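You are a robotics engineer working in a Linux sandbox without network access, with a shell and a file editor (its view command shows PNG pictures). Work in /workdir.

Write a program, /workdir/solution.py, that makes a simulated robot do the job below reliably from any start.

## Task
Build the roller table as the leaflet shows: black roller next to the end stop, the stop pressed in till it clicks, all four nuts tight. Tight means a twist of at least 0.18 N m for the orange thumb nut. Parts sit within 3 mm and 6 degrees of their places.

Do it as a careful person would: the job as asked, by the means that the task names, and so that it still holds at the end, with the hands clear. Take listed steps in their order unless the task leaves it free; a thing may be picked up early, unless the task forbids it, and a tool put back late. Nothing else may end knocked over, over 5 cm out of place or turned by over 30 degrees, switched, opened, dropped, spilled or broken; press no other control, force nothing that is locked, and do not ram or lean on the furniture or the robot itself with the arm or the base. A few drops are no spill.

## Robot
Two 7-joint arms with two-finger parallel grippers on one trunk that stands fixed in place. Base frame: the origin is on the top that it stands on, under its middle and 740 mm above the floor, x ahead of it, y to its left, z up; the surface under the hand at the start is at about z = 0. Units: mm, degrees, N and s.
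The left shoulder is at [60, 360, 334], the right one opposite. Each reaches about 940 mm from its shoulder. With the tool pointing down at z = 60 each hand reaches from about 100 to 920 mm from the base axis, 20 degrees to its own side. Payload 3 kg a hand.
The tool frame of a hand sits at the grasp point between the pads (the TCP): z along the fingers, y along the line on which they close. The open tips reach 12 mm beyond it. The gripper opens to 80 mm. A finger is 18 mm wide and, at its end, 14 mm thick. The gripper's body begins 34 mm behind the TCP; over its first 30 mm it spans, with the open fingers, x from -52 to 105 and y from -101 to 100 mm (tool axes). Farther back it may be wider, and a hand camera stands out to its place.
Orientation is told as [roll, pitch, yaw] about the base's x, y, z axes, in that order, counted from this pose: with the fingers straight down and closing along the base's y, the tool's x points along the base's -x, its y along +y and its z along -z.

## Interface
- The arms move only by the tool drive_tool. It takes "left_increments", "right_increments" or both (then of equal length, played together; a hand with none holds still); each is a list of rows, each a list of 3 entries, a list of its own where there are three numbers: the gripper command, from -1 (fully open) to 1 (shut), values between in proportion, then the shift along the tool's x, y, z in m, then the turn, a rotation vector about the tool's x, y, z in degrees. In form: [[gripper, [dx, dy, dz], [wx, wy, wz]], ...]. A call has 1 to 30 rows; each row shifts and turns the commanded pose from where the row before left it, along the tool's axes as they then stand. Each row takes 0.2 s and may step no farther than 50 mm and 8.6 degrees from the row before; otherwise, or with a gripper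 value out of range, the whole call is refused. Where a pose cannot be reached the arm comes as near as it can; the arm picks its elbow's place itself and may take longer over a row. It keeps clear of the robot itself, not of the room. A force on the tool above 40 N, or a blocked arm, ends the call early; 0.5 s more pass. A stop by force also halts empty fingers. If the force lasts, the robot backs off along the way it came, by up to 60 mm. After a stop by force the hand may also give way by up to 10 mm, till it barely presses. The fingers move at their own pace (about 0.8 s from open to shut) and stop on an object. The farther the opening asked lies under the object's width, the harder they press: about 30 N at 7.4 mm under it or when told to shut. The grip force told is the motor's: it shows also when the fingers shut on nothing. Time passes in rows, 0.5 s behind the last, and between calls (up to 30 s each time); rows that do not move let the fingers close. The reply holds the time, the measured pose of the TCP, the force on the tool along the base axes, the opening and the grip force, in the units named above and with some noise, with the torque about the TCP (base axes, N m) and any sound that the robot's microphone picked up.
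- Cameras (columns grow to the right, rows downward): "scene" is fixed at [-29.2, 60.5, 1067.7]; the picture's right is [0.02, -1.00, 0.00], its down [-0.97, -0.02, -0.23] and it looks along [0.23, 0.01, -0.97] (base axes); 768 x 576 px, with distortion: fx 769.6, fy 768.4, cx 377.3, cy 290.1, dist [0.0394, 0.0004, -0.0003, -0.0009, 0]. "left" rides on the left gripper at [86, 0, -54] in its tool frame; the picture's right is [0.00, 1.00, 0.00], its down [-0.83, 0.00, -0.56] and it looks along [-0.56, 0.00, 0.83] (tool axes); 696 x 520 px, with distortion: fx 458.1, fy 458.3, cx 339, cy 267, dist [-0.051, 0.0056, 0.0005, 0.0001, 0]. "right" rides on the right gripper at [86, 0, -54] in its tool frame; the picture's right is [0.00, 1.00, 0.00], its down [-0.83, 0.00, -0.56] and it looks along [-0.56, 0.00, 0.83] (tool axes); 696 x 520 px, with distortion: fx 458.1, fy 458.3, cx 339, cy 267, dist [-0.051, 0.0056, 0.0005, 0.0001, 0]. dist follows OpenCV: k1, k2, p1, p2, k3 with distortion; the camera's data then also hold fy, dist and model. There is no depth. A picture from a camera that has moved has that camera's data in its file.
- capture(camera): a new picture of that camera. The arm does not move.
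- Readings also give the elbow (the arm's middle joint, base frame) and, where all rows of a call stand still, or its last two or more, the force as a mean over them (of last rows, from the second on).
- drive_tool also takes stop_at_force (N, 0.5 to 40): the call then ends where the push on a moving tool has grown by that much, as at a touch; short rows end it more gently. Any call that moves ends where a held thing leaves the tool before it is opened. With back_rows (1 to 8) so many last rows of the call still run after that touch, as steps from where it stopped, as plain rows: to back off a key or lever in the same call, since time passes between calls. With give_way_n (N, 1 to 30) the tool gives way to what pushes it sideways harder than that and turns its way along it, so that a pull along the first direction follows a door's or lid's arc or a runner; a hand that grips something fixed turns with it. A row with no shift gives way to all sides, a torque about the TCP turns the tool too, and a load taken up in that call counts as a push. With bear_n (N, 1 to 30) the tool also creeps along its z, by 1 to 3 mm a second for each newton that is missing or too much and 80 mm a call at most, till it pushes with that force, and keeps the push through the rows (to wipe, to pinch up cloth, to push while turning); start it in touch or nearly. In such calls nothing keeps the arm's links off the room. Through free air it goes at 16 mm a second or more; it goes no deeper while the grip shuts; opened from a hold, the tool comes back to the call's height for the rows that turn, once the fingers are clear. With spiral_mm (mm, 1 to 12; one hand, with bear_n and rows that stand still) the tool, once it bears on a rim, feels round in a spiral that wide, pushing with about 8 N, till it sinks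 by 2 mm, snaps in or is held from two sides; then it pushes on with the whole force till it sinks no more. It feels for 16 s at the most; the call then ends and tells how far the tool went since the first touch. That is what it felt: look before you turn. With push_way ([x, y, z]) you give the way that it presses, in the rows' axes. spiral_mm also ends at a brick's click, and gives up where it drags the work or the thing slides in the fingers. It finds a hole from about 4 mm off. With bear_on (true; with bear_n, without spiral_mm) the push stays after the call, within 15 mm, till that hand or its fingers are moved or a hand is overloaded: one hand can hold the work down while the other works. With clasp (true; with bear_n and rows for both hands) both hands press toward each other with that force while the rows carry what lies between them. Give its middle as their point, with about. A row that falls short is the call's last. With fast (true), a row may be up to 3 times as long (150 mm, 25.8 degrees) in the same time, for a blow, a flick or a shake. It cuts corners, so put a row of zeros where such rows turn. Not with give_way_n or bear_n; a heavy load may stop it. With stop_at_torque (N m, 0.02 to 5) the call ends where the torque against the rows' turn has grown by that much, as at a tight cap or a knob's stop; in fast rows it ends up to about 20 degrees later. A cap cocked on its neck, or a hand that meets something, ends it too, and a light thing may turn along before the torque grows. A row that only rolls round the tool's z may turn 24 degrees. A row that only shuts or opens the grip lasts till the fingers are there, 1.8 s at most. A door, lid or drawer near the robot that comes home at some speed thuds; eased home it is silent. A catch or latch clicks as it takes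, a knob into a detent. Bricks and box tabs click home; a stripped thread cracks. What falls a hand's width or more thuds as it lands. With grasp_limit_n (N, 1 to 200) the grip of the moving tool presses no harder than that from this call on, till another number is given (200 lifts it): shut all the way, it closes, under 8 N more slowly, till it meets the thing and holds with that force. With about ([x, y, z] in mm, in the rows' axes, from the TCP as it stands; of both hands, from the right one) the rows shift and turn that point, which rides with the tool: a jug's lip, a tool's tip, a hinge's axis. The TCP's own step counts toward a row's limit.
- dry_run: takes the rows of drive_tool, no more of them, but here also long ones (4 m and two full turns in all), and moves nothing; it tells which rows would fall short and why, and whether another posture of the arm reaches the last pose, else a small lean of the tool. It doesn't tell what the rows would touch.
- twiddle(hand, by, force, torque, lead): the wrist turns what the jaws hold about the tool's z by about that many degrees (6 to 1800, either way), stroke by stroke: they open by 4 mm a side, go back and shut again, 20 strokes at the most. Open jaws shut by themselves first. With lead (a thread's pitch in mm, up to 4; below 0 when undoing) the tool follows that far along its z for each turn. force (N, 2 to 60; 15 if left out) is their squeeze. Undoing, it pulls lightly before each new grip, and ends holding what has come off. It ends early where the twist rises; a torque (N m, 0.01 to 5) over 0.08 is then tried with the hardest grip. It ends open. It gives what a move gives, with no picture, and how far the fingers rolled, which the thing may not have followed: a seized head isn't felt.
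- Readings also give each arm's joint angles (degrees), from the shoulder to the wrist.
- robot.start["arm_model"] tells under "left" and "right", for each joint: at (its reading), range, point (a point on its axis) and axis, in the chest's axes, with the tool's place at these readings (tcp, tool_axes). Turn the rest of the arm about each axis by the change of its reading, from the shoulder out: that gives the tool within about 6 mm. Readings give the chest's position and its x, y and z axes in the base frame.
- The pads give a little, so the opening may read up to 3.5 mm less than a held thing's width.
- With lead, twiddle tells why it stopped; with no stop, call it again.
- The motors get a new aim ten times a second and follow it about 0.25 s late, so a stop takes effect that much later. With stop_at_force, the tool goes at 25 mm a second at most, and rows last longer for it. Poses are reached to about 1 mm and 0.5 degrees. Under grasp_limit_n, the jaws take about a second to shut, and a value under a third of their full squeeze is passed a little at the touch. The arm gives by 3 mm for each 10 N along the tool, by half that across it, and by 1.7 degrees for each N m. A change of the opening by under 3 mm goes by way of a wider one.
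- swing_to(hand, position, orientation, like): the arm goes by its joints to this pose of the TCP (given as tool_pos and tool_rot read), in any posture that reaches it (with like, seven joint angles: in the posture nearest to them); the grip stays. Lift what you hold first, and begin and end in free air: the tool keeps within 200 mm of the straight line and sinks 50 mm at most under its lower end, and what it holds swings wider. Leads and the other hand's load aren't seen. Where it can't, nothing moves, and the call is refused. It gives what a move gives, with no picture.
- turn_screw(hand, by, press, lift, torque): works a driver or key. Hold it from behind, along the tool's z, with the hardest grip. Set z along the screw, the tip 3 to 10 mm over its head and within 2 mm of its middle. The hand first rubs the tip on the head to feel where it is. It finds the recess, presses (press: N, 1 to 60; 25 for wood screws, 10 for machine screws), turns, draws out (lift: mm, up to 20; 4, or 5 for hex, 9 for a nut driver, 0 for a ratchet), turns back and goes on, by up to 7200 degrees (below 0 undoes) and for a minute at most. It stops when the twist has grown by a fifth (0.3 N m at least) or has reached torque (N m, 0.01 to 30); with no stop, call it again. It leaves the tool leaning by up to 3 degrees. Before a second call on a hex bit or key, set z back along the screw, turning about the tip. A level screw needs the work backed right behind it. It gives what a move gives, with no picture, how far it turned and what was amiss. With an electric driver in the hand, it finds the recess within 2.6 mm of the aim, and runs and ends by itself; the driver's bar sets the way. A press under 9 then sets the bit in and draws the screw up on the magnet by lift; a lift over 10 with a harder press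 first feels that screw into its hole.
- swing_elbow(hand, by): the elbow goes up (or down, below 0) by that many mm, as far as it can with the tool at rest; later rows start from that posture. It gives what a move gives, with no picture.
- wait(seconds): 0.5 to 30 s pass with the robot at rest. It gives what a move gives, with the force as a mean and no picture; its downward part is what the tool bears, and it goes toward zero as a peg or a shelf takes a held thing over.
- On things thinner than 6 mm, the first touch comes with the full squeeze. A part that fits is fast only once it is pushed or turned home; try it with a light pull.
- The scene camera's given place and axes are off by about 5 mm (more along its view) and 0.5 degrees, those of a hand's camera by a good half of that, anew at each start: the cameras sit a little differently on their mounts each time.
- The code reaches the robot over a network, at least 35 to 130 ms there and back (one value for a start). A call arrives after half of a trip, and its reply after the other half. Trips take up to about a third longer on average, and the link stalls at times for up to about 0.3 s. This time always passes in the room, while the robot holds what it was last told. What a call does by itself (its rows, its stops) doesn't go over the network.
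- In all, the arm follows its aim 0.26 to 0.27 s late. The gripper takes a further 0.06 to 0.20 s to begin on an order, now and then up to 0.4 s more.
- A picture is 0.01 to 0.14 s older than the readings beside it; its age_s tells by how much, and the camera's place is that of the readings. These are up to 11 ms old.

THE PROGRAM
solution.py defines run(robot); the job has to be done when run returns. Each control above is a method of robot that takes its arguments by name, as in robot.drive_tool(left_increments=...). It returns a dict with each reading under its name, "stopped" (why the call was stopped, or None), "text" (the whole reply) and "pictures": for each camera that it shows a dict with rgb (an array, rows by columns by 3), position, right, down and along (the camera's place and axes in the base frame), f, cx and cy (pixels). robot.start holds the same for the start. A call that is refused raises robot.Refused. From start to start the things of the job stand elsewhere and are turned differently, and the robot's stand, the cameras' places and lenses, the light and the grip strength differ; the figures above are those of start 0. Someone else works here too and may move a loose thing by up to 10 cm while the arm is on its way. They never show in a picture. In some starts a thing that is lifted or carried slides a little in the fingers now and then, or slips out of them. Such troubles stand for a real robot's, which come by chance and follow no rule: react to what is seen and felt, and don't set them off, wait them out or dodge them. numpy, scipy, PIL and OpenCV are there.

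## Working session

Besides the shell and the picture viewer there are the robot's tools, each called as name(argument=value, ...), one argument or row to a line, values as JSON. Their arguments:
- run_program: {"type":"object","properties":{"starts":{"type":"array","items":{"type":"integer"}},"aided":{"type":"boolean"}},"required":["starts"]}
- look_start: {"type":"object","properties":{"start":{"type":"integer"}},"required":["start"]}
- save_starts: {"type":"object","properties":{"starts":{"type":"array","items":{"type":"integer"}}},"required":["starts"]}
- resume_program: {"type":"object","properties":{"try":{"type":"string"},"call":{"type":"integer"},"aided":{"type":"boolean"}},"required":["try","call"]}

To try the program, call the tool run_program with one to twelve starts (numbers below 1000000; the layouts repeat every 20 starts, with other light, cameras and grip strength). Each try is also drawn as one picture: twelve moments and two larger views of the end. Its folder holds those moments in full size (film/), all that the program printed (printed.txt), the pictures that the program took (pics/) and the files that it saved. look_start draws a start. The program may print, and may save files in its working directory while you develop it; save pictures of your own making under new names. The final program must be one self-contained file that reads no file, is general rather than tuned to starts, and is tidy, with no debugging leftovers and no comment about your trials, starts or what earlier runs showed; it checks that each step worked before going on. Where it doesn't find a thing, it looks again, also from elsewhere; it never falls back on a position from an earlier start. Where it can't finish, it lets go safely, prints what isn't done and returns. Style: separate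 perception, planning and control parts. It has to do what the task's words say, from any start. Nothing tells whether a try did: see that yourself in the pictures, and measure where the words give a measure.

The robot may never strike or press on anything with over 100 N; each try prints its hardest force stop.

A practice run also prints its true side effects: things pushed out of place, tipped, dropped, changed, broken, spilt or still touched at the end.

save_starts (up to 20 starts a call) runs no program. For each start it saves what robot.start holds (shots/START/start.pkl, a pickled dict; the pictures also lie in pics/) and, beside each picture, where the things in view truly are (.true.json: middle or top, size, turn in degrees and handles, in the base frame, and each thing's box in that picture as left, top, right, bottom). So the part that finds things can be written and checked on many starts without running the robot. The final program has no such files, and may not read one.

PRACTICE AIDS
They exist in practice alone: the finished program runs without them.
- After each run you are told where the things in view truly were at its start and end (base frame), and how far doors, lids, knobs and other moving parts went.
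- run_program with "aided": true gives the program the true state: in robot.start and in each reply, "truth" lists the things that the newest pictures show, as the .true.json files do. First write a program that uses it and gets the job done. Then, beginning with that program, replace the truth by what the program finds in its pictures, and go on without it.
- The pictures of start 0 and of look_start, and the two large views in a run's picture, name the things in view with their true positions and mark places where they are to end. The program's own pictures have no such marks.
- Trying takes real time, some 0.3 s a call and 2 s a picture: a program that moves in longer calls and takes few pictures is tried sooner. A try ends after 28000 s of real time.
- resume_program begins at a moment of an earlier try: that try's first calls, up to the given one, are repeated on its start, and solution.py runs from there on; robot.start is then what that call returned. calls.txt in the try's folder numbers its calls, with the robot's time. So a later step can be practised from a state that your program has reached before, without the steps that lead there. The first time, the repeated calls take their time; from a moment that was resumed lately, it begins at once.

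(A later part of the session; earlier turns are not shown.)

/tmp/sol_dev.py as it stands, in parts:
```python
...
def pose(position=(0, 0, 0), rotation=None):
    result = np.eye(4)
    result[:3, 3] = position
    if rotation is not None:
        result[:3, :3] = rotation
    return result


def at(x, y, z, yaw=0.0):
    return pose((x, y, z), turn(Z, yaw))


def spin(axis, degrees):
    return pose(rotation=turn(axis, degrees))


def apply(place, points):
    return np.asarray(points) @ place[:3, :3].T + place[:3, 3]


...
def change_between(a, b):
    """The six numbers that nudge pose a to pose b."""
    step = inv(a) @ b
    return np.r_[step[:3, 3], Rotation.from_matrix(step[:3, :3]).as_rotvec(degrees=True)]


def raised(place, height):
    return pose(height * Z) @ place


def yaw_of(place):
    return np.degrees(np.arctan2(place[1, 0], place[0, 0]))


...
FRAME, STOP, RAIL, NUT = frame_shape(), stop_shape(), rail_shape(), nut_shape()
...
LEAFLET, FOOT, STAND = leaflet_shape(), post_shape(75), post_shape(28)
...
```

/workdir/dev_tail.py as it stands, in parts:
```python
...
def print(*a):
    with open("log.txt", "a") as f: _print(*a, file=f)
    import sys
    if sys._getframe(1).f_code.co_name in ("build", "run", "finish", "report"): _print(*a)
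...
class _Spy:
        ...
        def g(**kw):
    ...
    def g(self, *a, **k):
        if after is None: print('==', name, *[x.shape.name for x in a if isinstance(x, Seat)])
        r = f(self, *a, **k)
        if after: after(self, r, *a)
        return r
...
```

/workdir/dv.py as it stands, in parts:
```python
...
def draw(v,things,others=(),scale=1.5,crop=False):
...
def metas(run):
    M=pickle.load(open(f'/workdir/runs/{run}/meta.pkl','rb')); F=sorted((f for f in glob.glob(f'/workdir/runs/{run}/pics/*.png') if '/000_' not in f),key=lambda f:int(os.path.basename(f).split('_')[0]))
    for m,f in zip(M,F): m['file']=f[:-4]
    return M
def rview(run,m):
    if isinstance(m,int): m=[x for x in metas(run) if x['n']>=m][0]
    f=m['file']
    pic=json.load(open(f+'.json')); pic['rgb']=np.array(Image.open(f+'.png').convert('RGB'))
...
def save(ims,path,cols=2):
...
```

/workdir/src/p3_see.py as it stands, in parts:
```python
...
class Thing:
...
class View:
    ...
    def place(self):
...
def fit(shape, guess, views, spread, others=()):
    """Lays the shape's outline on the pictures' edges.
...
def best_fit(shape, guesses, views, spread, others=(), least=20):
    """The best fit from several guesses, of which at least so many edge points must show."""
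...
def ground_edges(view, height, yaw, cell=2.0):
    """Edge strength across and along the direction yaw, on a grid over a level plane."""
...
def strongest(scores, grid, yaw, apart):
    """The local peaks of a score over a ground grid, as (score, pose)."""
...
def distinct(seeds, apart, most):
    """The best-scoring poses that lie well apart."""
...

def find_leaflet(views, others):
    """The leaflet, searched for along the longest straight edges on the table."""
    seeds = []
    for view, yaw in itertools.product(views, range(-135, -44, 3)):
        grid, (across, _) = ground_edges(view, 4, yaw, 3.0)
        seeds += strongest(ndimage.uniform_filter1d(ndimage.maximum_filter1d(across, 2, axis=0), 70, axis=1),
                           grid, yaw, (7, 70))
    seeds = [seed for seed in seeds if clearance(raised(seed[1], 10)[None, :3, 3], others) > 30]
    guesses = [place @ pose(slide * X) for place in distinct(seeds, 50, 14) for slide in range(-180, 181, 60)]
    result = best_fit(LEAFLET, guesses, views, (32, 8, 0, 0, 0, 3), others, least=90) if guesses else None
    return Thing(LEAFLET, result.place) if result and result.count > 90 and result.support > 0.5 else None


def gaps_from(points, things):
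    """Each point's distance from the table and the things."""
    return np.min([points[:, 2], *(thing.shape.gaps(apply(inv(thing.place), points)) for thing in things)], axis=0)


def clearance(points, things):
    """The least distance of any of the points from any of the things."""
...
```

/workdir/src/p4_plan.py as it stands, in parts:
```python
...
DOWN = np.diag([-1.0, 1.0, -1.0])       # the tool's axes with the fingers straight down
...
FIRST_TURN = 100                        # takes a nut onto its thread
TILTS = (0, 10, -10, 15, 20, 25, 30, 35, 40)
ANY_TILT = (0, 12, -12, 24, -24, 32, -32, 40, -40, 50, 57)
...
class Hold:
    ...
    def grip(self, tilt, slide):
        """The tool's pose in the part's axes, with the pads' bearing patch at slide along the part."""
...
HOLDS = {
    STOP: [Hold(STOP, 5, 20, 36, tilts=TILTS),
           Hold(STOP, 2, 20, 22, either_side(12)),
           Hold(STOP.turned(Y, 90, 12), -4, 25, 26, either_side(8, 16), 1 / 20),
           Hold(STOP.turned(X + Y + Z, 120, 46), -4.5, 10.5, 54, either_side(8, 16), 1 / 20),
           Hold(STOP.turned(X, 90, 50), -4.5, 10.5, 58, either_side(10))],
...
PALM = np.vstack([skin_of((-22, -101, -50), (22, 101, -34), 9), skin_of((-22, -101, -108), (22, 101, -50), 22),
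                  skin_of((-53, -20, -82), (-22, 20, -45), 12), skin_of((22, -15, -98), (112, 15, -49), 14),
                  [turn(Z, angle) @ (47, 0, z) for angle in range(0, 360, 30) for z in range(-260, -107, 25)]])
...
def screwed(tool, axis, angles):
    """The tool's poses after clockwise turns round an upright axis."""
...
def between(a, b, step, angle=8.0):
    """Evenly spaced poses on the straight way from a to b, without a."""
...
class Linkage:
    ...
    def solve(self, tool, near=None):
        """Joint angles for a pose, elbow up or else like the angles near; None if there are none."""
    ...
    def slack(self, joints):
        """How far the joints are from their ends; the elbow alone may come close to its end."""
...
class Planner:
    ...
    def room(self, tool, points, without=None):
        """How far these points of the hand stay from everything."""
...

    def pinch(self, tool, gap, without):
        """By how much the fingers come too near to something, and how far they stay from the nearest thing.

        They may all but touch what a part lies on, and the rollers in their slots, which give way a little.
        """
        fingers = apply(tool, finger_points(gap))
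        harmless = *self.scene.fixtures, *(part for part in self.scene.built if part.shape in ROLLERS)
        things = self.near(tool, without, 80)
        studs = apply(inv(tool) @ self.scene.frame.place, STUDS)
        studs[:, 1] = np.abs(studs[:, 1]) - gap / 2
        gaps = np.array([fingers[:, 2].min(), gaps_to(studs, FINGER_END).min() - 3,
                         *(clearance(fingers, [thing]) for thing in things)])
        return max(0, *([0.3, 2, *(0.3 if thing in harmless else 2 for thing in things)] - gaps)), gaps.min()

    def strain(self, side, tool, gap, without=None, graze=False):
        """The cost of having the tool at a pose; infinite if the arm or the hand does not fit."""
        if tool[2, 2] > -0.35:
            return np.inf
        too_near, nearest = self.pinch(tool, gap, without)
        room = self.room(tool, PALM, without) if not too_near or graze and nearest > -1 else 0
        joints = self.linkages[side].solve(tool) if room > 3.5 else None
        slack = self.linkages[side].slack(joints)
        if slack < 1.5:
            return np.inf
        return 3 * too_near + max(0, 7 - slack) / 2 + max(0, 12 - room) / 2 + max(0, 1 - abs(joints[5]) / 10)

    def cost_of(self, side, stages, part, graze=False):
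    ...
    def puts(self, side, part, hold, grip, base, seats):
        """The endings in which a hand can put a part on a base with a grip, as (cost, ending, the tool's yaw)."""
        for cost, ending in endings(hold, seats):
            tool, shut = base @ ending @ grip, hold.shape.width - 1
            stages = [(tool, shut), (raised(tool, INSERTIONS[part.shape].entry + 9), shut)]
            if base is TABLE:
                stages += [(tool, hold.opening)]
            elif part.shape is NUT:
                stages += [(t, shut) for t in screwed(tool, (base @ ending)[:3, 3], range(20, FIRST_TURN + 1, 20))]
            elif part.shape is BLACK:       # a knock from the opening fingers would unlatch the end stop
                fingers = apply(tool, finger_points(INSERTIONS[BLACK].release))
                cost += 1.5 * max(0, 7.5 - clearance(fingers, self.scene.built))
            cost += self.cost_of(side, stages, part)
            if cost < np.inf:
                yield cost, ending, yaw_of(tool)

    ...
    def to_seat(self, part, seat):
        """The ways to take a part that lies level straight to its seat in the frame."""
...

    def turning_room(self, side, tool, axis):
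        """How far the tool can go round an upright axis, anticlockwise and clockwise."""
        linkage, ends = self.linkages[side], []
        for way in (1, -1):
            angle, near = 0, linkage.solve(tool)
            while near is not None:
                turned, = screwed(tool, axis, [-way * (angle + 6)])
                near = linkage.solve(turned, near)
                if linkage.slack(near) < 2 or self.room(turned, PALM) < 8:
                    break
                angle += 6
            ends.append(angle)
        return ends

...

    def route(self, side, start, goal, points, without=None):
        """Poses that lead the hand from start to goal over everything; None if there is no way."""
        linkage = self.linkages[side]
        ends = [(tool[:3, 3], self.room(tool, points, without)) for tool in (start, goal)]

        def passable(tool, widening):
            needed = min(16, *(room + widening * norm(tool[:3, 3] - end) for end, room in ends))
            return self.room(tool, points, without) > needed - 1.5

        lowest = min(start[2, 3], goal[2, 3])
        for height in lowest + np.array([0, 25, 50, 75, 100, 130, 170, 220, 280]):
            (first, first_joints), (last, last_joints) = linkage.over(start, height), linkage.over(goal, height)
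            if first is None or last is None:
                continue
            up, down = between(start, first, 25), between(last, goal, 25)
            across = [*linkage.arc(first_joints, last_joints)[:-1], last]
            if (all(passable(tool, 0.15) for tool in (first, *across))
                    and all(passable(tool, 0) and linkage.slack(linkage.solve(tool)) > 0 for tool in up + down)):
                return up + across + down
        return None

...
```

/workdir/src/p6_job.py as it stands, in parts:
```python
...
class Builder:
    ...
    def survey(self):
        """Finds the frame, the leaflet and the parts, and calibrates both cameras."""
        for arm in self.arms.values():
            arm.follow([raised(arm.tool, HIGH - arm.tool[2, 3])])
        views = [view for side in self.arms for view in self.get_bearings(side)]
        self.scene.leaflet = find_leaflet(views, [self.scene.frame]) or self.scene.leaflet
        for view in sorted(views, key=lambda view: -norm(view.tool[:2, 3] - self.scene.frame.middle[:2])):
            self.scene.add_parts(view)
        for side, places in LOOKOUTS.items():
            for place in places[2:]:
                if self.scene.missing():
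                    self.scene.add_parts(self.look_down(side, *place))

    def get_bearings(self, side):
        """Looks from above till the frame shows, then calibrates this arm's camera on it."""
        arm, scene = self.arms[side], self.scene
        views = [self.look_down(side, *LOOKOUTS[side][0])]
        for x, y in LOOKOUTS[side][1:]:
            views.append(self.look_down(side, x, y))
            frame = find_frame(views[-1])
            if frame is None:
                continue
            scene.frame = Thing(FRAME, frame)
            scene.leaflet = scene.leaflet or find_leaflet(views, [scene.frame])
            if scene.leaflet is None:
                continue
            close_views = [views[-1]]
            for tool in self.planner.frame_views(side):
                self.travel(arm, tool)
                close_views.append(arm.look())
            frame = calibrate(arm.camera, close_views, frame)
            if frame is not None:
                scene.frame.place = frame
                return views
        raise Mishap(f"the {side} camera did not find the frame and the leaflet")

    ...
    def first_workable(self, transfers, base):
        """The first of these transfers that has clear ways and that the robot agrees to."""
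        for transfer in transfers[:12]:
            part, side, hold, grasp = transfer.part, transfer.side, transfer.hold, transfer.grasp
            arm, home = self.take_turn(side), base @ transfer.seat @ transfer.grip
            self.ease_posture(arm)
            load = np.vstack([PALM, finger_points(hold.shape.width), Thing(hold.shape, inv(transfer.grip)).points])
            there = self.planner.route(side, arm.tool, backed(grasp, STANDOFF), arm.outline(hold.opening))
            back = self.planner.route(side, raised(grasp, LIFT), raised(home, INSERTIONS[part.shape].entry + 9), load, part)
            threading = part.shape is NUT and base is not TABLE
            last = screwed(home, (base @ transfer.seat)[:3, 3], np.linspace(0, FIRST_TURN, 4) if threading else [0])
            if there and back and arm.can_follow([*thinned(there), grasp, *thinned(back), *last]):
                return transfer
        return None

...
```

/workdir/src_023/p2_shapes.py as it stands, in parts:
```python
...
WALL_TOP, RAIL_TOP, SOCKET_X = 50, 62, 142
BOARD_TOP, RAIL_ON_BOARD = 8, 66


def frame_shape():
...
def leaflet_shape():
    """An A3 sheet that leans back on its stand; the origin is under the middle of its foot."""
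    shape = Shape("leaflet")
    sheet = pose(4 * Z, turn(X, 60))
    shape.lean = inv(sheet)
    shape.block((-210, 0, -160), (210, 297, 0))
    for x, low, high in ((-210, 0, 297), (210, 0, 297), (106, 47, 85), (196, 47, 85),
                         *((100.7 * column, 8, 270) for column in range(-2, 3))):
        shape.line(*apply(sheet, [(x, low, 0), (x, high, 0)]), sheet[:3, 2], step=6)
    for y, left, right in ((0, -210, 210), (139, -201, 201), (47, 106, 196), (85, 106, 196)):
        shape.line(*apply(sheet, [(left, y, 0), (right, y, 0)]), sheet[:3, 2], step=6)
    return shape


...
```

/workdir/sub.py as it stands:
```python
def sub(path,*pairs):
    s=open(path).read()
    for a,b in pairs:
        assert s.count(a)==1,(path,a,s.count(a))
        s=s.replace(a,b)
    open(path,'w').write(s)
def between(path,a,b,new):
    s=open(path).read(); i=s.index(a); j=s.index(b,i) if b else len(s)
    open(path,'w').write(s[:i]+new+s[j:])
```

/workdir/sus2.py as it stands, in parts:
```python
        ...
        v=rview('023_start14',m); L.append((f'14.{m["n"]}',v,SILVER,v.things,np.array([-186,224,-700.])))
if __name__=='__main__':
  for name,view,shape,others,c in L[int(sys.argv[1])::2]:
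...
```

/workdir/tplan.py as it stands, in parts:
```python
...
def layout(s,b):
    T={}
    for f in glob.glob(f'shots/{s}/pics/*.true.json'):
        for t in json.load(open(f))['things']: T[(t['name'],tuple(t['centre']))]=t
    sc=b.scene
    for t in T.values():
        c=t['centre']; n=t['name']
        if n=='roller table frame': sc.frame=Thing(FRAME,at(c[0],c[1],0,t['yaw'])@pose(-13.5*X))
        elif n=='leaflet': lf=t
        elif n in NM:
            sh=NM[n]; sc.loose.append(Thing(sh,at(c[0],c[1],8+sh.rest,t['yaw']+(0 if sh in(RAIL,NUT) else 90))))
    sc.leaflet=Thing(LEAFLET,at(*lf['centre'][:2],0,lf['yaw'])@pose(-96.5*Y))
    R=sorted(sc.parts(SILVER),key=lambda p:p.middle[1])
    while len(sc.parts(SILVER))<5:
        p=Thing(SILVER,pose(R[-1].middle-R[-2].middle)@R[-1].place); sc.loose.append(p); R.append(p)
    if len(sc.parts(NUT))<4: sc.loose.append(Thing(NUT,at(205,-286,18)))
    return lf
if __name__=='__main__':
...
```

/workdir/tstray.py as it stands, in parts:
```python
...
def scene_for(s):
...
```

```bash
cd /workdir && python - <<'E'
from sub import *
between('src/p4_plan.py','    def turning_room(','    def route(','''    def crowding(self, tool):
        """By how much the hand comes nearer to the robot's own body than the robot allows."""
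        return max(0, BODY_ROOM - clearance(apply(tool, PALM), self.scene.posts))

    def turning_grips(self, axis):
        """Upright grips on a seated nut as (span of a stroke, side, the tool's pose at its start)."""
        tools, found = screwed(at(*axis) @ HOLDS[NUT][0].grip(0, 0), axis, range(0, 360, 6)), []
        clear = [self.room(tool, PALM) > 8 and not self.crowding(tool) for tool in tools]
        for side, linkage in self.linkages.items():
            free = [good and linkage.slack(linkage.solve(tool)) > 2 for good, tool in zip(clear, tools)]
            for first in (i for i in range(len(tools)) if free[i] and not free[i - 1]):
                whole = 6 * ((free[first:] + free).index(False) - 1)
                found += [(whole / parts, side, tools[first] @ spin(Z, k * whole / parts / 2))
                          for parts in (1, 2, 4) for k in range(2 * parts - 1)]
        return [grip for grip in found if grip[0] >= 20]

''')
sub('src/p4_plan.py',
('''                stages += [(t, shut) for t in screwed(tool, (base @ ending)[:3, 3], range(20, FIRST_TURN + 1, 20))]
''','''                turning = screwed(tool, (base @ ending)[:3, 3], range(0, FIRST_TURN + 1, 20))
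                stages += [(turned, shut) for turned in turning[1:]]
                cost += sum(map(self.crowding, turning)) / 2
'''),
('''TILTS = (0, 10,''','''BODY_ROOM = 36                          # the robot keeps a hand this far from its own body
TILTS = (0, 10,'''))
sub('src/p6_job.py',("np.linspace(0, FIRST_TURN, 4) if threading else [0])","np.linspace(0, 0.7 * FIRST_TURN, 4) * threading)"),
("            last = screwed(home, (base @ transfer.seat)[:3, 3], np.linspace(0, 0.7 * FIRST_TURN, 4) * threading)","            last = screwed(home, (base @ transfer.seat)[:3, 3], np.linspace(0, 0.7 * FIRST_TURN, 1 + 3 * threading))"))
E
cat > v.py <<'E'
from tstray import *
for s in range(20):
    b=scene_for(s); sc,pl=b.scene,b.planner; o=[]
    for S in sc.seats[:9]: S.part=Thing(S.shape,sc.frame.place@S.place)
    for S in sc.seats[9:]:
        ax=(sc.frame.place@S.place)[:3,3]; g=sorted(pl.turning_grips(ax),key=lambda g:-g[0])
        o.append(f'{ax[0]:.0f},{ax[1]:.0f}: {g[0][1][0]}{g[0][0]:.0f}')
    sc.loose=[]; tr=pl.to_seat(Thing(NUT,at(329,-176,18)),S.place)[:12]
    print(s,*o,'| put',[(t.side[0],round(t.cost,1),round(yaw_of(sc.frame.place@t.seat@t.grip@pose(rotation=DOWN)))) for t in tr[:3]],sep='  ')
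E
python v.py
```

```text
0  341,60: l300  341,220: l300  253,60: r306  253,220: r306  | put  [('r', np.float64(0.9), 120), ('r', np.float64(0.9), 135), ('r', np.float64(0.9), 105)]
1  326,69: l306  329,229: r306  238,70: l300  241,230: r288  | put  [('r', np.float64(0.9), -151), ('r', np.float64(0.9), -136), ('r', np.float64(0.9), -166)]
2  303,74: r306  283,233: r300  215,64: l300  196,222: r96  | put  [('r', np.float64(1.8), -173), ('r', np.float64(7.8), 172), ('r', np.float64(9.7), -158)]
3  306,81: l306  292,240: r300  218,73: l300  204,232: r96  | put  [('r', np.float64(2.9), -175), ('r', np.float64(7.6), -160), ('r', np.float64(10.4), 170)]
4  305,54: r306  314,214: r306  218,59: l300  226,219: r288  | put  [('r', np.float64(0.9), 132), ('r', np.float64(0.9), 147), ('r', np.float64(0.9), 87)]
5  314,73: l306  302,232: r300  226,67: l306  215,226: r114  | put  [('r', np.float64(1.0), -176), ('r', np.float64(1.2), -161), ('r', np.float64(5.1), 169)]
6  349,74: l300  360,233: l102  261,80: l306  273,239: r300  | put  [('r', np.float64(0.9), -139), ('r', np.float64(0.9), -154), ('r', np.float64(0.9), -169)]
7  299,64: r306  322,222: r306  212,76: l300  234,235: r276  | put  [('r', np.float64(1.0), -158), ('r', np.float64(1.0), -173), ('r', np.float64(1.0), -128)]
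8  323,58: l300  361,213: l300  237,79: l300  276,234: r300  | put  [('r', np.float64(0.9), 76), ('r', np.float64(0.9), 91), ('r', np.float64(0.9), 106)]
9  328,76: l300  297,233: r300  241,59: r306  211,216: r120  | put  [('r', np.float64(1.1), 176), ('r', np.float64(1.3), -169), ('r', np.float64(3.1), -154)]
10  298,71: l300  307,231: r300  211,76: l300  219,236: r108  | put  [('r', np.float64(0.9), -168), ('r', np.float64(4.6), 177), ('r', np.float64(4.7), -153)]
11  336,59: l306  359,217: l300  249,71: r306  271,230: r300  | put  [('r', np.float64(1.0), 67), ('r', np.float64(1.0), 82), ('r', np.float64(1.0), 97)]
12  330,65: l306  316,224: r306  242,57: l306  228,216: r288  | put  [('r', np.float64(1.0), -160), ('r', np.float64(1.0), 95), ('r', np.float64(1.0), 125)]
13  343,76: l300  335,236: r306  256,71: r306  247,231: r306  | put  [('r', np.float64(0.9), -132), ('r', np.float64(0.9), -162), ('r', np.float64(0.9), -177)]
14  327,70: l306  315,229: r306  239,64: l300  228,223: r282  | put  [('r', np.float64(1.0), 94), ('r', np.float64(1.0), 109), ('r', np.float64(1.0), 124)]
15  302,65: r306  297,225: r300  214,62: l300  209,222: r108  | put  [('r', np.float64(0.9), -178), ('r', np.float64(1.8), -163), ('r', np.float64(5.7), 167)]
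16  333,56: l306  352,214: l300  245,66: r306  265,225: r300  | put  [('r', np.float64(1.0), -157), ('r', np.float64(1.0), -142), ('r', np.float64(1.0), -172)]
17  306,60: r306  331,218: r300  219,74: l306  244,232: r306  | put  [('r', np.float64(1.0), -144), ('r', np.float64(1.0), -129), ('r', np.float64(1.0), -159)]
18  318,74: l306  321,234: r306  230,75: l306  233,235: r132  | put  [('r', np.float64(0.9), 179), ('r', np.float64(0.9), -151), ('r', np.float64(0.9), -166)]
19  345,80: l300  320,238: r306  258,66: r306  233,224: r288  | put  [('r', np.float64(1.0), 84), ('r', np.float64(1.0), 99), ('r', np.float64(1.0), 114)]
```

```bash
cd /workdir && python - <<'E'
from sub import *
s=open('src/p4_plan.py').read()
i=s.index('    def crowding('); j=s.index('    def turning_grips(')
cr=s[i:j]; s=s[:i]+s[j:]; s=s.replace('    def pinch(',cr+'    def pinch(')
open('src/p4_plan.py','w').write(s)
sub('src/p4_plan.py',
('''                turning = screwed(tool, (base @ ending)[:3, 3], range(0, FIRST_TURN + 1, 20))
                stages += [(turned, shut) for turned in turning[1:]]
                cost += sum(map(self.crowding, turning)) / 2
''','''                stages += [(t, shut) for t in screwed(tool, (base @ ending)[:3, 3], range(20, FIRST_TURN + 1, 20))]
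'''),
('''        return 3 * too_near + max(0, 7 - slack) / 2 + max(0, 12 - room) / 2 + max(0, 1 - abs(joints[5]) / 10)
''','''        cramped = max(0, 7 - slack) + max(0, 12 - room) + self.crowding(tool)
        return 3 * too_near + cramped / 2 + max(0, 1 - abs(joints[5]) / 10)
'''))
sub('tplan.py',("    if len(sc.parts(NUT))<4: sc.loose.append(Thing(NUT,at(205,-286,18)))\n","""    if len(sc.parts(NUT))<4: sc.loose.append(next(Thing(NUT,at(x,y,18)) for x in (205,261) for y in (-231,-286) if clearance(np.array([[x,y,18.]]),sc.parts(NUT))>10))\n"""))
E
(python tall.py 0 2 4 6 8 10 > /tmp/s0 & python tall.py 3 5 7 9 15 17 > /tmp/s1; wait); cut -c1-260 /tmp/s0 /tmp/s1; ./lg.sh 024_start22 75 125 170 | grep -v "fit refit\|^#[0-9]* [0-9.]* [lr][0-9]"; python sm3.py 024_start20 | head -12
```

```text
0 48 endR2.5 blaR4.1 silL0.2 silL8.9 silL8.0 silL5.5 silL2.1 raiL1.7 raiR0.9 nut~R1.0 nut~R1.0 nut~R1.0 nut~R1.0
2 52 endR2.6 blaR4.1 silR3.6 silL9.9 silL9.0 silL7.6 silL5.7 raiL2.1 raiR1.0 nut~R1.0 nut~R1.0 nut~R1.0 nut~R1.8
4 50 endR2.1 blaR3.3 silL11.8 silL9.6 silL8.4 silL4.8 silL2.8 raiL1.7 raiR0.9 nut~R1.0 nut~R1.0 nut~R1.0 nut~R1.0
6 45 endR2.5 blaR4.1 silL0.0 silL6.6 silL6.4 silL3.7 silL1.6 raiL7.5 raiR0.9 nut~R0.9 nut~R3.2 nut~R0.9 nut~R0.9
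8 58 endR2.6 blaR4.2 silR4.1 silL9.0 silL8.7 silL6.3 silL1.9 raiR1.0 raiL3.5 nut~R0.9 nut~L0.3 nut~R0.9 nut~R0.9
10 63 endR2.5 blaR4.1 silR6.0 silL13.5 silL8.9 silL5.9 silL3.8 raiL2.2 raiR0.9 nut~R0.9 nut~R0.9 nut~R0.9 nut~R0.9
3 50 endR2.5 blaR4.1 silR3.6 silL9.5 silL8.7 silL7.4 silL4.9 raiL2.1 raiR1.0 nut~R1.0 nut~R1.0 nut~R1.0 nut~R2.9
5 58 endR2.1 blaR3.5 silL3.5 silL9.4 silL7.1 silL5.7 silL4.5 raiL1.6 raiR0.9 nut~R1.0 nut~R0.8 nut~R1.0 nut~R0.8
7 51 endR2.6 blaR4.1 silL8.2 silL10.1 silL9.6 silL7.3 silL2.7 raiL2.2 raiR1.0 nut~R1.0 nut~R1.0 nut~R1.0 nut~R1.0
9 45 endR2.6 blaR4.1 silL0.3 silL6.8 silL5.9 silL5.9 silL5.0 raiL1.4 raiR3.0 nut~R0.9 nut~R0.9 nut~R0.9 nut~R1.1
15 59 endR2.5 blaR4.1 silR4.1 silL10.2 silL7.3 silL6.0 silL4.5 raiL1.7 raiR0.9 nut~R0.9 nut~R0.9 nut~R0.9 nut~R0.9
17 54 endR2.6 blaR4.2 silR5.2 silL8.7 silL7.8 silL4.8 silL2.2 raiL1.5 raiR1.0 nut~R1.0 nut~R1.0 nut~R1.0 nut~R1.0
#77 dry every row is in reach
   plan (0,'left',10,[256,356,21],[19,0,10.2],[0,25,0],[20,0,41],0,(25,-4.5),[0,25,-0]) 6
#79 look
== insert
#84 look
   fit hand silver [-0.05,0.28,0.75,0,-0.92,-0.7] 0.76 79
   fit frame [0.62,-0.3,0,-0,0,-0.12] 0.8 171
   height 8.69
   height 0.25
#91 look
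   fit frame [-0.29,0.24,-0,-0,0,0.17] 0.87 281
   fit check_seat silver [-0.62,0.15,0,-0,0,0] 0.9 120
== build_in silver
#92 dry every row is in reach
   plan (0,'left',9,[256,420,21],[19,0,10.2],[0,25,0],[-20,0,41],0,(25,-4.5),[0,25,-0]) 8
#94 look
== insert
#99 look
   fit hand silver [-0.28,-0.18,0.57,-0,-0.38,0.13] 0.73 79
   fit frame [-0.07,-0.1,0,-0,0,-0.08] 0.76 187
   height 0.23
#105 look
   fit frame [1.2,-0.03,0,-0,-0,-0.01] 0.83 293
   fit check_seat silver [-0.26,0.43,0,-0,-0,0] 0.88 120
== build_in silver
#106 dry every row is in reach
   plan (0,'left',8.4,[447,336,21],[19,0,10.2],[0,25,0],[-60,0,41],0,(25,-4.5),[0,25,84]) 13
#108 look
silver: the silver roller is no longer where it was
== recover
#112 look
   fit frame [0.35,-0.59,-0,0,-0,-0.02] 0.98 94
   scene fra:249,147,0/-83 lea:458,83,0/-80 rai:329,-176,14/90 nut:205,-287,18/26 nut:205,-232,18/162 nut:261,-286,18/45 nut:261,-231,18/27 rai:320,451,14/90 sil:255,483,
== build_in silver
#113 dry every row is in reach
   plan (0,'left',7.5,[255,483,21],[1.8,0,10.4],[0,30,0],[-60,0,41],8,(25,-4.5),[0,30,-0]) 13
#115 look
== insert
#120 look
   fit hand silver [0.93,-0.13,0.84,0,0.21,-0.15] 0.67 65
   fit frame [-0.16,0.76,0,-0,-0,-0.04] 0.82 145
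   height 0.54
##### 024_start20

29 end st: R<12,5>c2[-0,30,1] INS
45 black : R<25,-4.5>c4[0,-10,180] INS
59 silver: L<25,-4.5>c0[0,-0,-0] INS
75 silver: L<25,-4.5>c9[-0,25,-0] INS
91 silver: L<25,-4.5>c8[-0,25,-0] INS
105 silver: L<25,-4.5>c6[-0,20,-0] INS
121 silver: L<25,-4.5>c2[-0,20,-0] INS
138 rail: L<18,-3.5>c2[-0,20,90] INS !147 rail slipped out of fingers [159 stray ([338.7,437.3,14.3],[0,-0,1],90) 5] L<18,-3.5>c2[-0,20,90] INS
173 rail: R<18,-3.5>c1[-0,10,90] INS
188 nut: R<25.5,-7.5>c4[-0,25,60] R<25.5,-7.5>c1[-0,0,120] INS !215 nut does not show in its place
```

```bash
cd /workdir && cat > lf.py <<'E'
from dv import *
def truth(s):
    for f in glob.glob(f'shots/{s%20}/pics/*.true.json'):
        for t in json.load(open(f))['things']:
            if t['name']=='leaflet': return at(*t['centre'][:2],0,t['yaw'])@pose(-96.5*Y)
R=[r for r in sorted(os.listdir('runs')) if r[:3] in ('020','021','023','024') or r[:3]>'025']
if __name__=='__main__':
  for r in R:
    try: M=metas(r)
    except Exception: continue
    L=[p for m in M for n,p in m['things'] if n=='leaflet']; T=truth(int(r.split('start')[1]))
    print(r,np.round(change_between(T,L[0])[[0,1,5]]),np.round(change_between(T,L[-1])[[0,1,5]]),np.round(T[:2,3]))
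E
python lf.py
```

```text
020_start10 [100.   0.  -0.] [ 1.  0. -0.] [418. 205.]
020_start11 [ 3.  3. -0.] [ 0.  1. -0.] [447. 146.]
020_start12 [ 3. -1.  0.] [1. 0. 0.] [408. 237.]
020_start13 [ 3. -3. -0.] [-1.  0. -0.] [445. 141.]
020_start6 [206.   3.   1.] [1. 1. 0.] [406.  83.]
020_start7 [ 2. -1.  0.] [1. 0. 0.] [437. 102.]
020_start8 [-2. -1. -1.] [ 0.  0. -0.] [421. 213.]
020_start9 [101.   0.  -0.] [-1.  1.  0.] [412.  30.]
021_start14 [-2.  1. -1.] [ 14. 131.  -0.] [417. 260.]
021_start15 [ 0.  4. -0.] [-0.  0. -0.] [456. 155.]
021_start16 [1. 3. 0.] [-0.  1.  0.] [450. 123.]
021_start17 [-0. -1.  0.] [-1.  1.  0.] [456. 146.]
021_start18 [-0.  2. -1.] [-1.  0. -0.] [457. 107.]
023_start14 [-1.  1. -0.] [-0.  1. -0.] [417. 260.]
023_start15 [ 0.  4. -0.] [-2.  1. -0.] [456. 155.]
024_start19 [-2. -0. -0.] [-2.  0. -0.] [419.  28.]
024_start20 [-1. -1.  0.] [1. 1. 0.] [417. 257.]
024_start21 [-5. -2. -0.] [-0.  1. -0.] [448. 137.]
024_start22 [99. -5. -1.] [99. -1. -1.] [440. 181.]
024_start23 [ 3. -3.  0.] [ 1.  1. -0.] [401. 236.]
024_start24 [ 3.  2. -0.] [-2.  0. -0.] [409.  81.]
```

```bash
cd /workdir && cat > v.py <<'E'
from lf import *
r='024_start22'; M=metas(r); V=[rview(r,m) for m in M if abs(m['tool'][2,3]-340)<2][:4]
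L=[p for m in M for n,p in m['things'] if n=='leaflet'][-1]; T=truth(22)
fr=[p for m in M for n,p in m['things'] if n=='frame'][-1]
for v in V: v.camera.mount=[m for m in M if m['side']==v.m['side']][-1]['mount']
for k in (-2,-1,0,1,2):
    f=fit(LEAFLET,T@pose(100.7*k*X),V,(16,4,0,0,0,1.5),[Thing(FRAME,fr)]); print(k,np.round(change_between(T,f.place),1),round(f.score,3),round(f.support,2),f.count)
save([draw(v,[Thing(LEAFLET,T)],scale=1) for v in V],'/tmp/o.png',2)
E
python v.py
```

```text
-2 [-211.7    2.     0.     0.     0.    -0.5] 0.334 0.44 399
-1 [-102.3    1.2    0.     0.     0.    -0.5] 0.449 0.54 484
0 [-1.3  0.2  0.   0.   0.  -0.5] 0.665 0.87 446
1 [98.9 -0.7  0.   0.   0.  -0.5] 0.704 0.8 282
2 [202.   -1.5   0.    0.    0.   -0.5] 0.588 0.68 275
```

View /tmp/o.png

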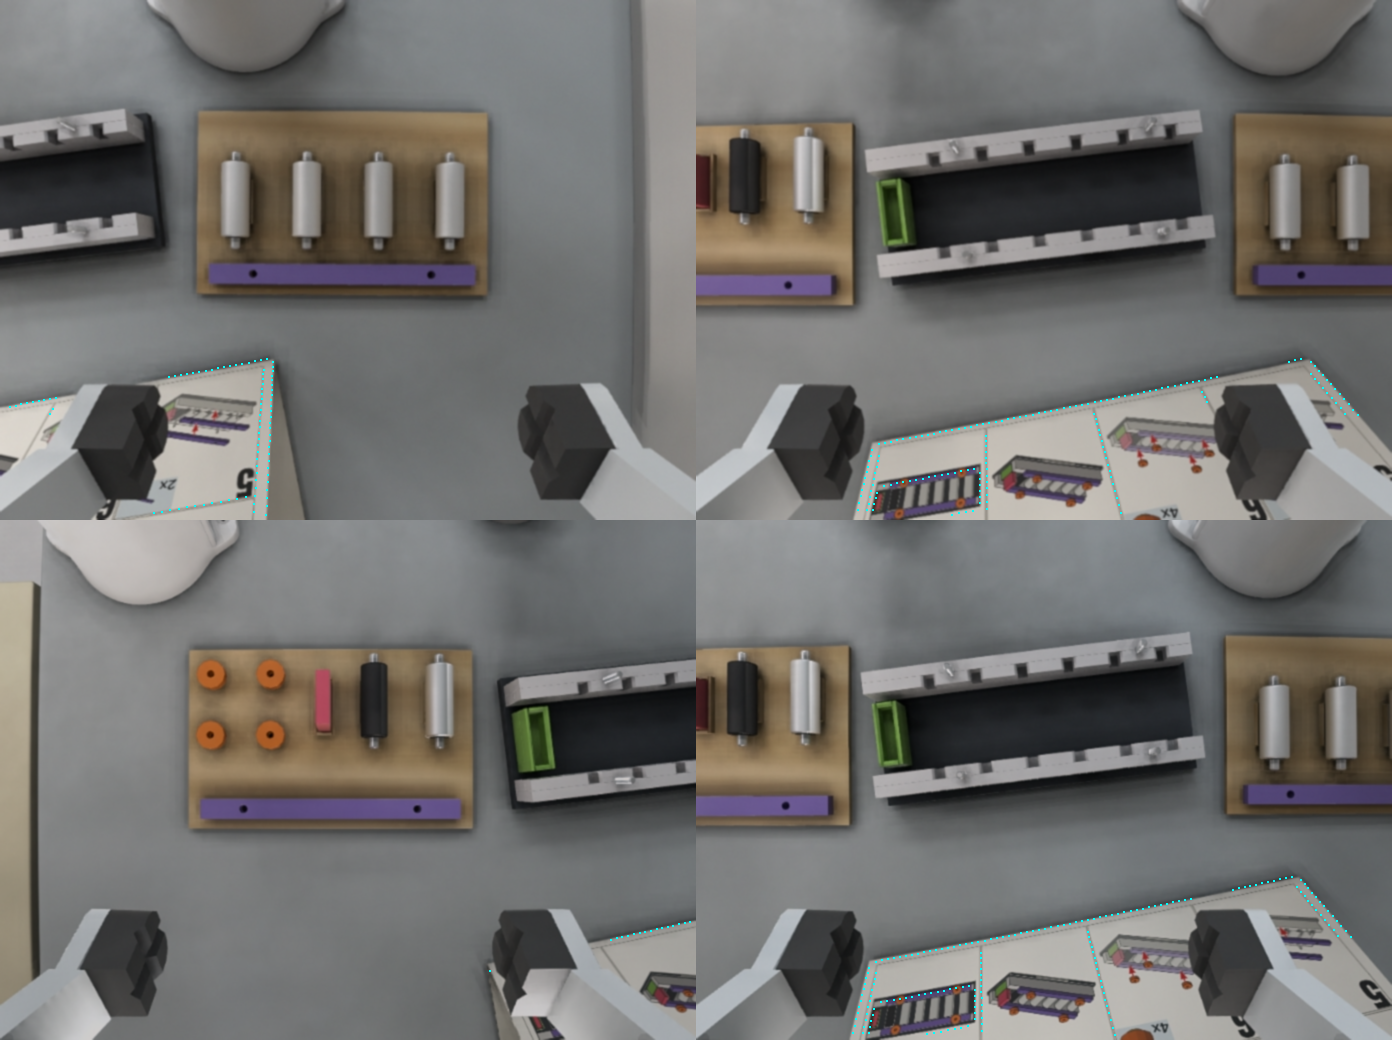

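```bash
cd /workdir && python - <<'E'
from sub import *
between('src/p3_see.py','def find_leaflet(','def gaps_from(','''def find_leaflet(views, others, known=None):
    """The leaflet, searched for along the longest straight edges on the table and where it was seen before."""
    seeds = []
    for view, yaw in itertools.product(views, range(-135, -44, 3)):
        grid, (across, _) = ground_edges(view, 4, yaw, 3.0)
        seeds += strongest(ndimage.uniform_filter1d(ndimage.maximum_filter1d(across, 2, axis=0), 70, axis=1),
                           grid, yaw, (7, 70))
    seeds = [seed for seed in seeds if clearance(raised(seed[1], 10)[None, :3, 3], others) > 30]
    guesses = [place @ pose(slide * X) for place in distinct(seeds, 50, 14) for slide in range(-180, 181, 60)]
    places = [best_fit(LEAFLET, guesses, views, (32, 8, 0, 0, 0, 3), others, least=90).place] if guesses else []
    fits = [fit(LEAFLET, place @ pose(columns * COLUMN * X), views, (10, 5, 0, 0, 0, 1.5), others)
            for place in places + ([known.place] if known else []) for columns in range(-2, 3)]
    best = max(fits, key=lambda result: (result.score - 0.4) * result.count, default=None)
    return Thing(LEAFLET, best.place) if best and best.count > 90 and best.support > 0.5 else known


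''')
sub('src/p2_shapes.py',("(100.7 * column, 8, 270)","(COLUMN * column, 8, 270)"),
("BOARD_TOP, RAIL_ON_BOARD = 8, 66\n","BOARD_TOP, RAIL_ON_BOARD = 8, 66\nCOLUMN = 100.7                              # of the leaflet's print\n"))
sub('src/p6_job.py',("find_leaflet(views, [self.scene.frame]) or self.scene.leaflet","find_leaflet(views, [self.scene.frame], self.scene.leaflet)"),
("scene.leaflet = scene.leaflet or find_leaflet(views, [scene.frame])","scene.leaflet = find_leaflet(views, [scene.frame], scene.leaflet)"))
E
cat > v.py <<'E'
from lf import *
for r in R[int(sys.argv[1])::2]:
    try: M=metas(r)
    except Exception: continue
    V=[rview(r,m) for m in M if abs(m['tool'][2,3]-340)<2][:4]; T=truth(int(r.split('start')[1]))
    frs=[p for m in M for n,p in m['things'] if n=='frame']; fr=Thing(FRAME,frs[0]); o=[]
    e=lambda L:L and np.round(change_between(T,L.place)[[0,1,5]]).astype(int).tolist()
    a=find_leaflet(V[:2],[fr]); b=find_leaflet(V[2:],[fr],a)
    for v in V: v.camera.mount=[m for m in M if m['side']==v.m['side']][-1]['mount']
    print(r,e(a),e(b),e(find_leaflet(V,[fr],b)),flush=True)
E
(python v.py 0 > /tmp/s0 & python v.py 1 > /tmp/s1; wait); cat /tmp/s0 /tmp/s1
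```

```text
020_start10 [-1, 0, 0] [2, -2, 0] [1, 0, 0]
020_start12 [3, -1, 0] [0, -1, 0] [1, 0, 0]
020_start6 [5, 1, 1] [5, 5, 0] [1, 1, 0]
020_start8 [-2, -2, 0] [0, -1, 0] [0, 0, 0]
021_start14 [-2, 1, -1] [4, 0, -1] [0, 1, 0]
021_start16 [1, 3, 0] [-1, -4, 0] [0, 1, 0]
021_start18 [0, 2, -1] [-99, 3, 0] [-2, 0, 0]
023_start15 [0, 4, 0] [-6, -6, 1] [-2, 1, 0]
024_start20 [-1, -1, 0] [0, -4, 0] [1, 1, 0]
024_start22 [-3, -4, 0] [1, 2, 0] [0, 0, 0]
024_start24 [3, 2, 0] [-1, -3, 0] [-2, 0, 0]
020_start11 [3, 3, 0] [4, 0, 0] [0, 1, 0]
020_start13 [3, -3, 0] [-2, -5, 0] [2, -3, 0]
020_start7 [0, -1, 0] [-2, -1, 0] [-1, 0, 0]
020_start9 [0, 0, 0] [-2, -3, 0] [-1, 0, 0]
021_start15 [0, 4, 0] [-7, -3, 0] [-2, 1, 0]
021_start17 [0, -1, 0] [-3, -3, 0] [-1, 1, 0]
023_start14 [-2, 6, -1] [4, 0, -1] [-1, 1, -1]
024_start19 [-2, 0, 0] [-1, 0, 0] [-2, 0, 0]
024_start21 [-5, -2, 0] [1, 0, 0] [0, 1, 0]
024_start23 [3, -3, 0] [-1, -6, 0] [1, 1, 0]
```

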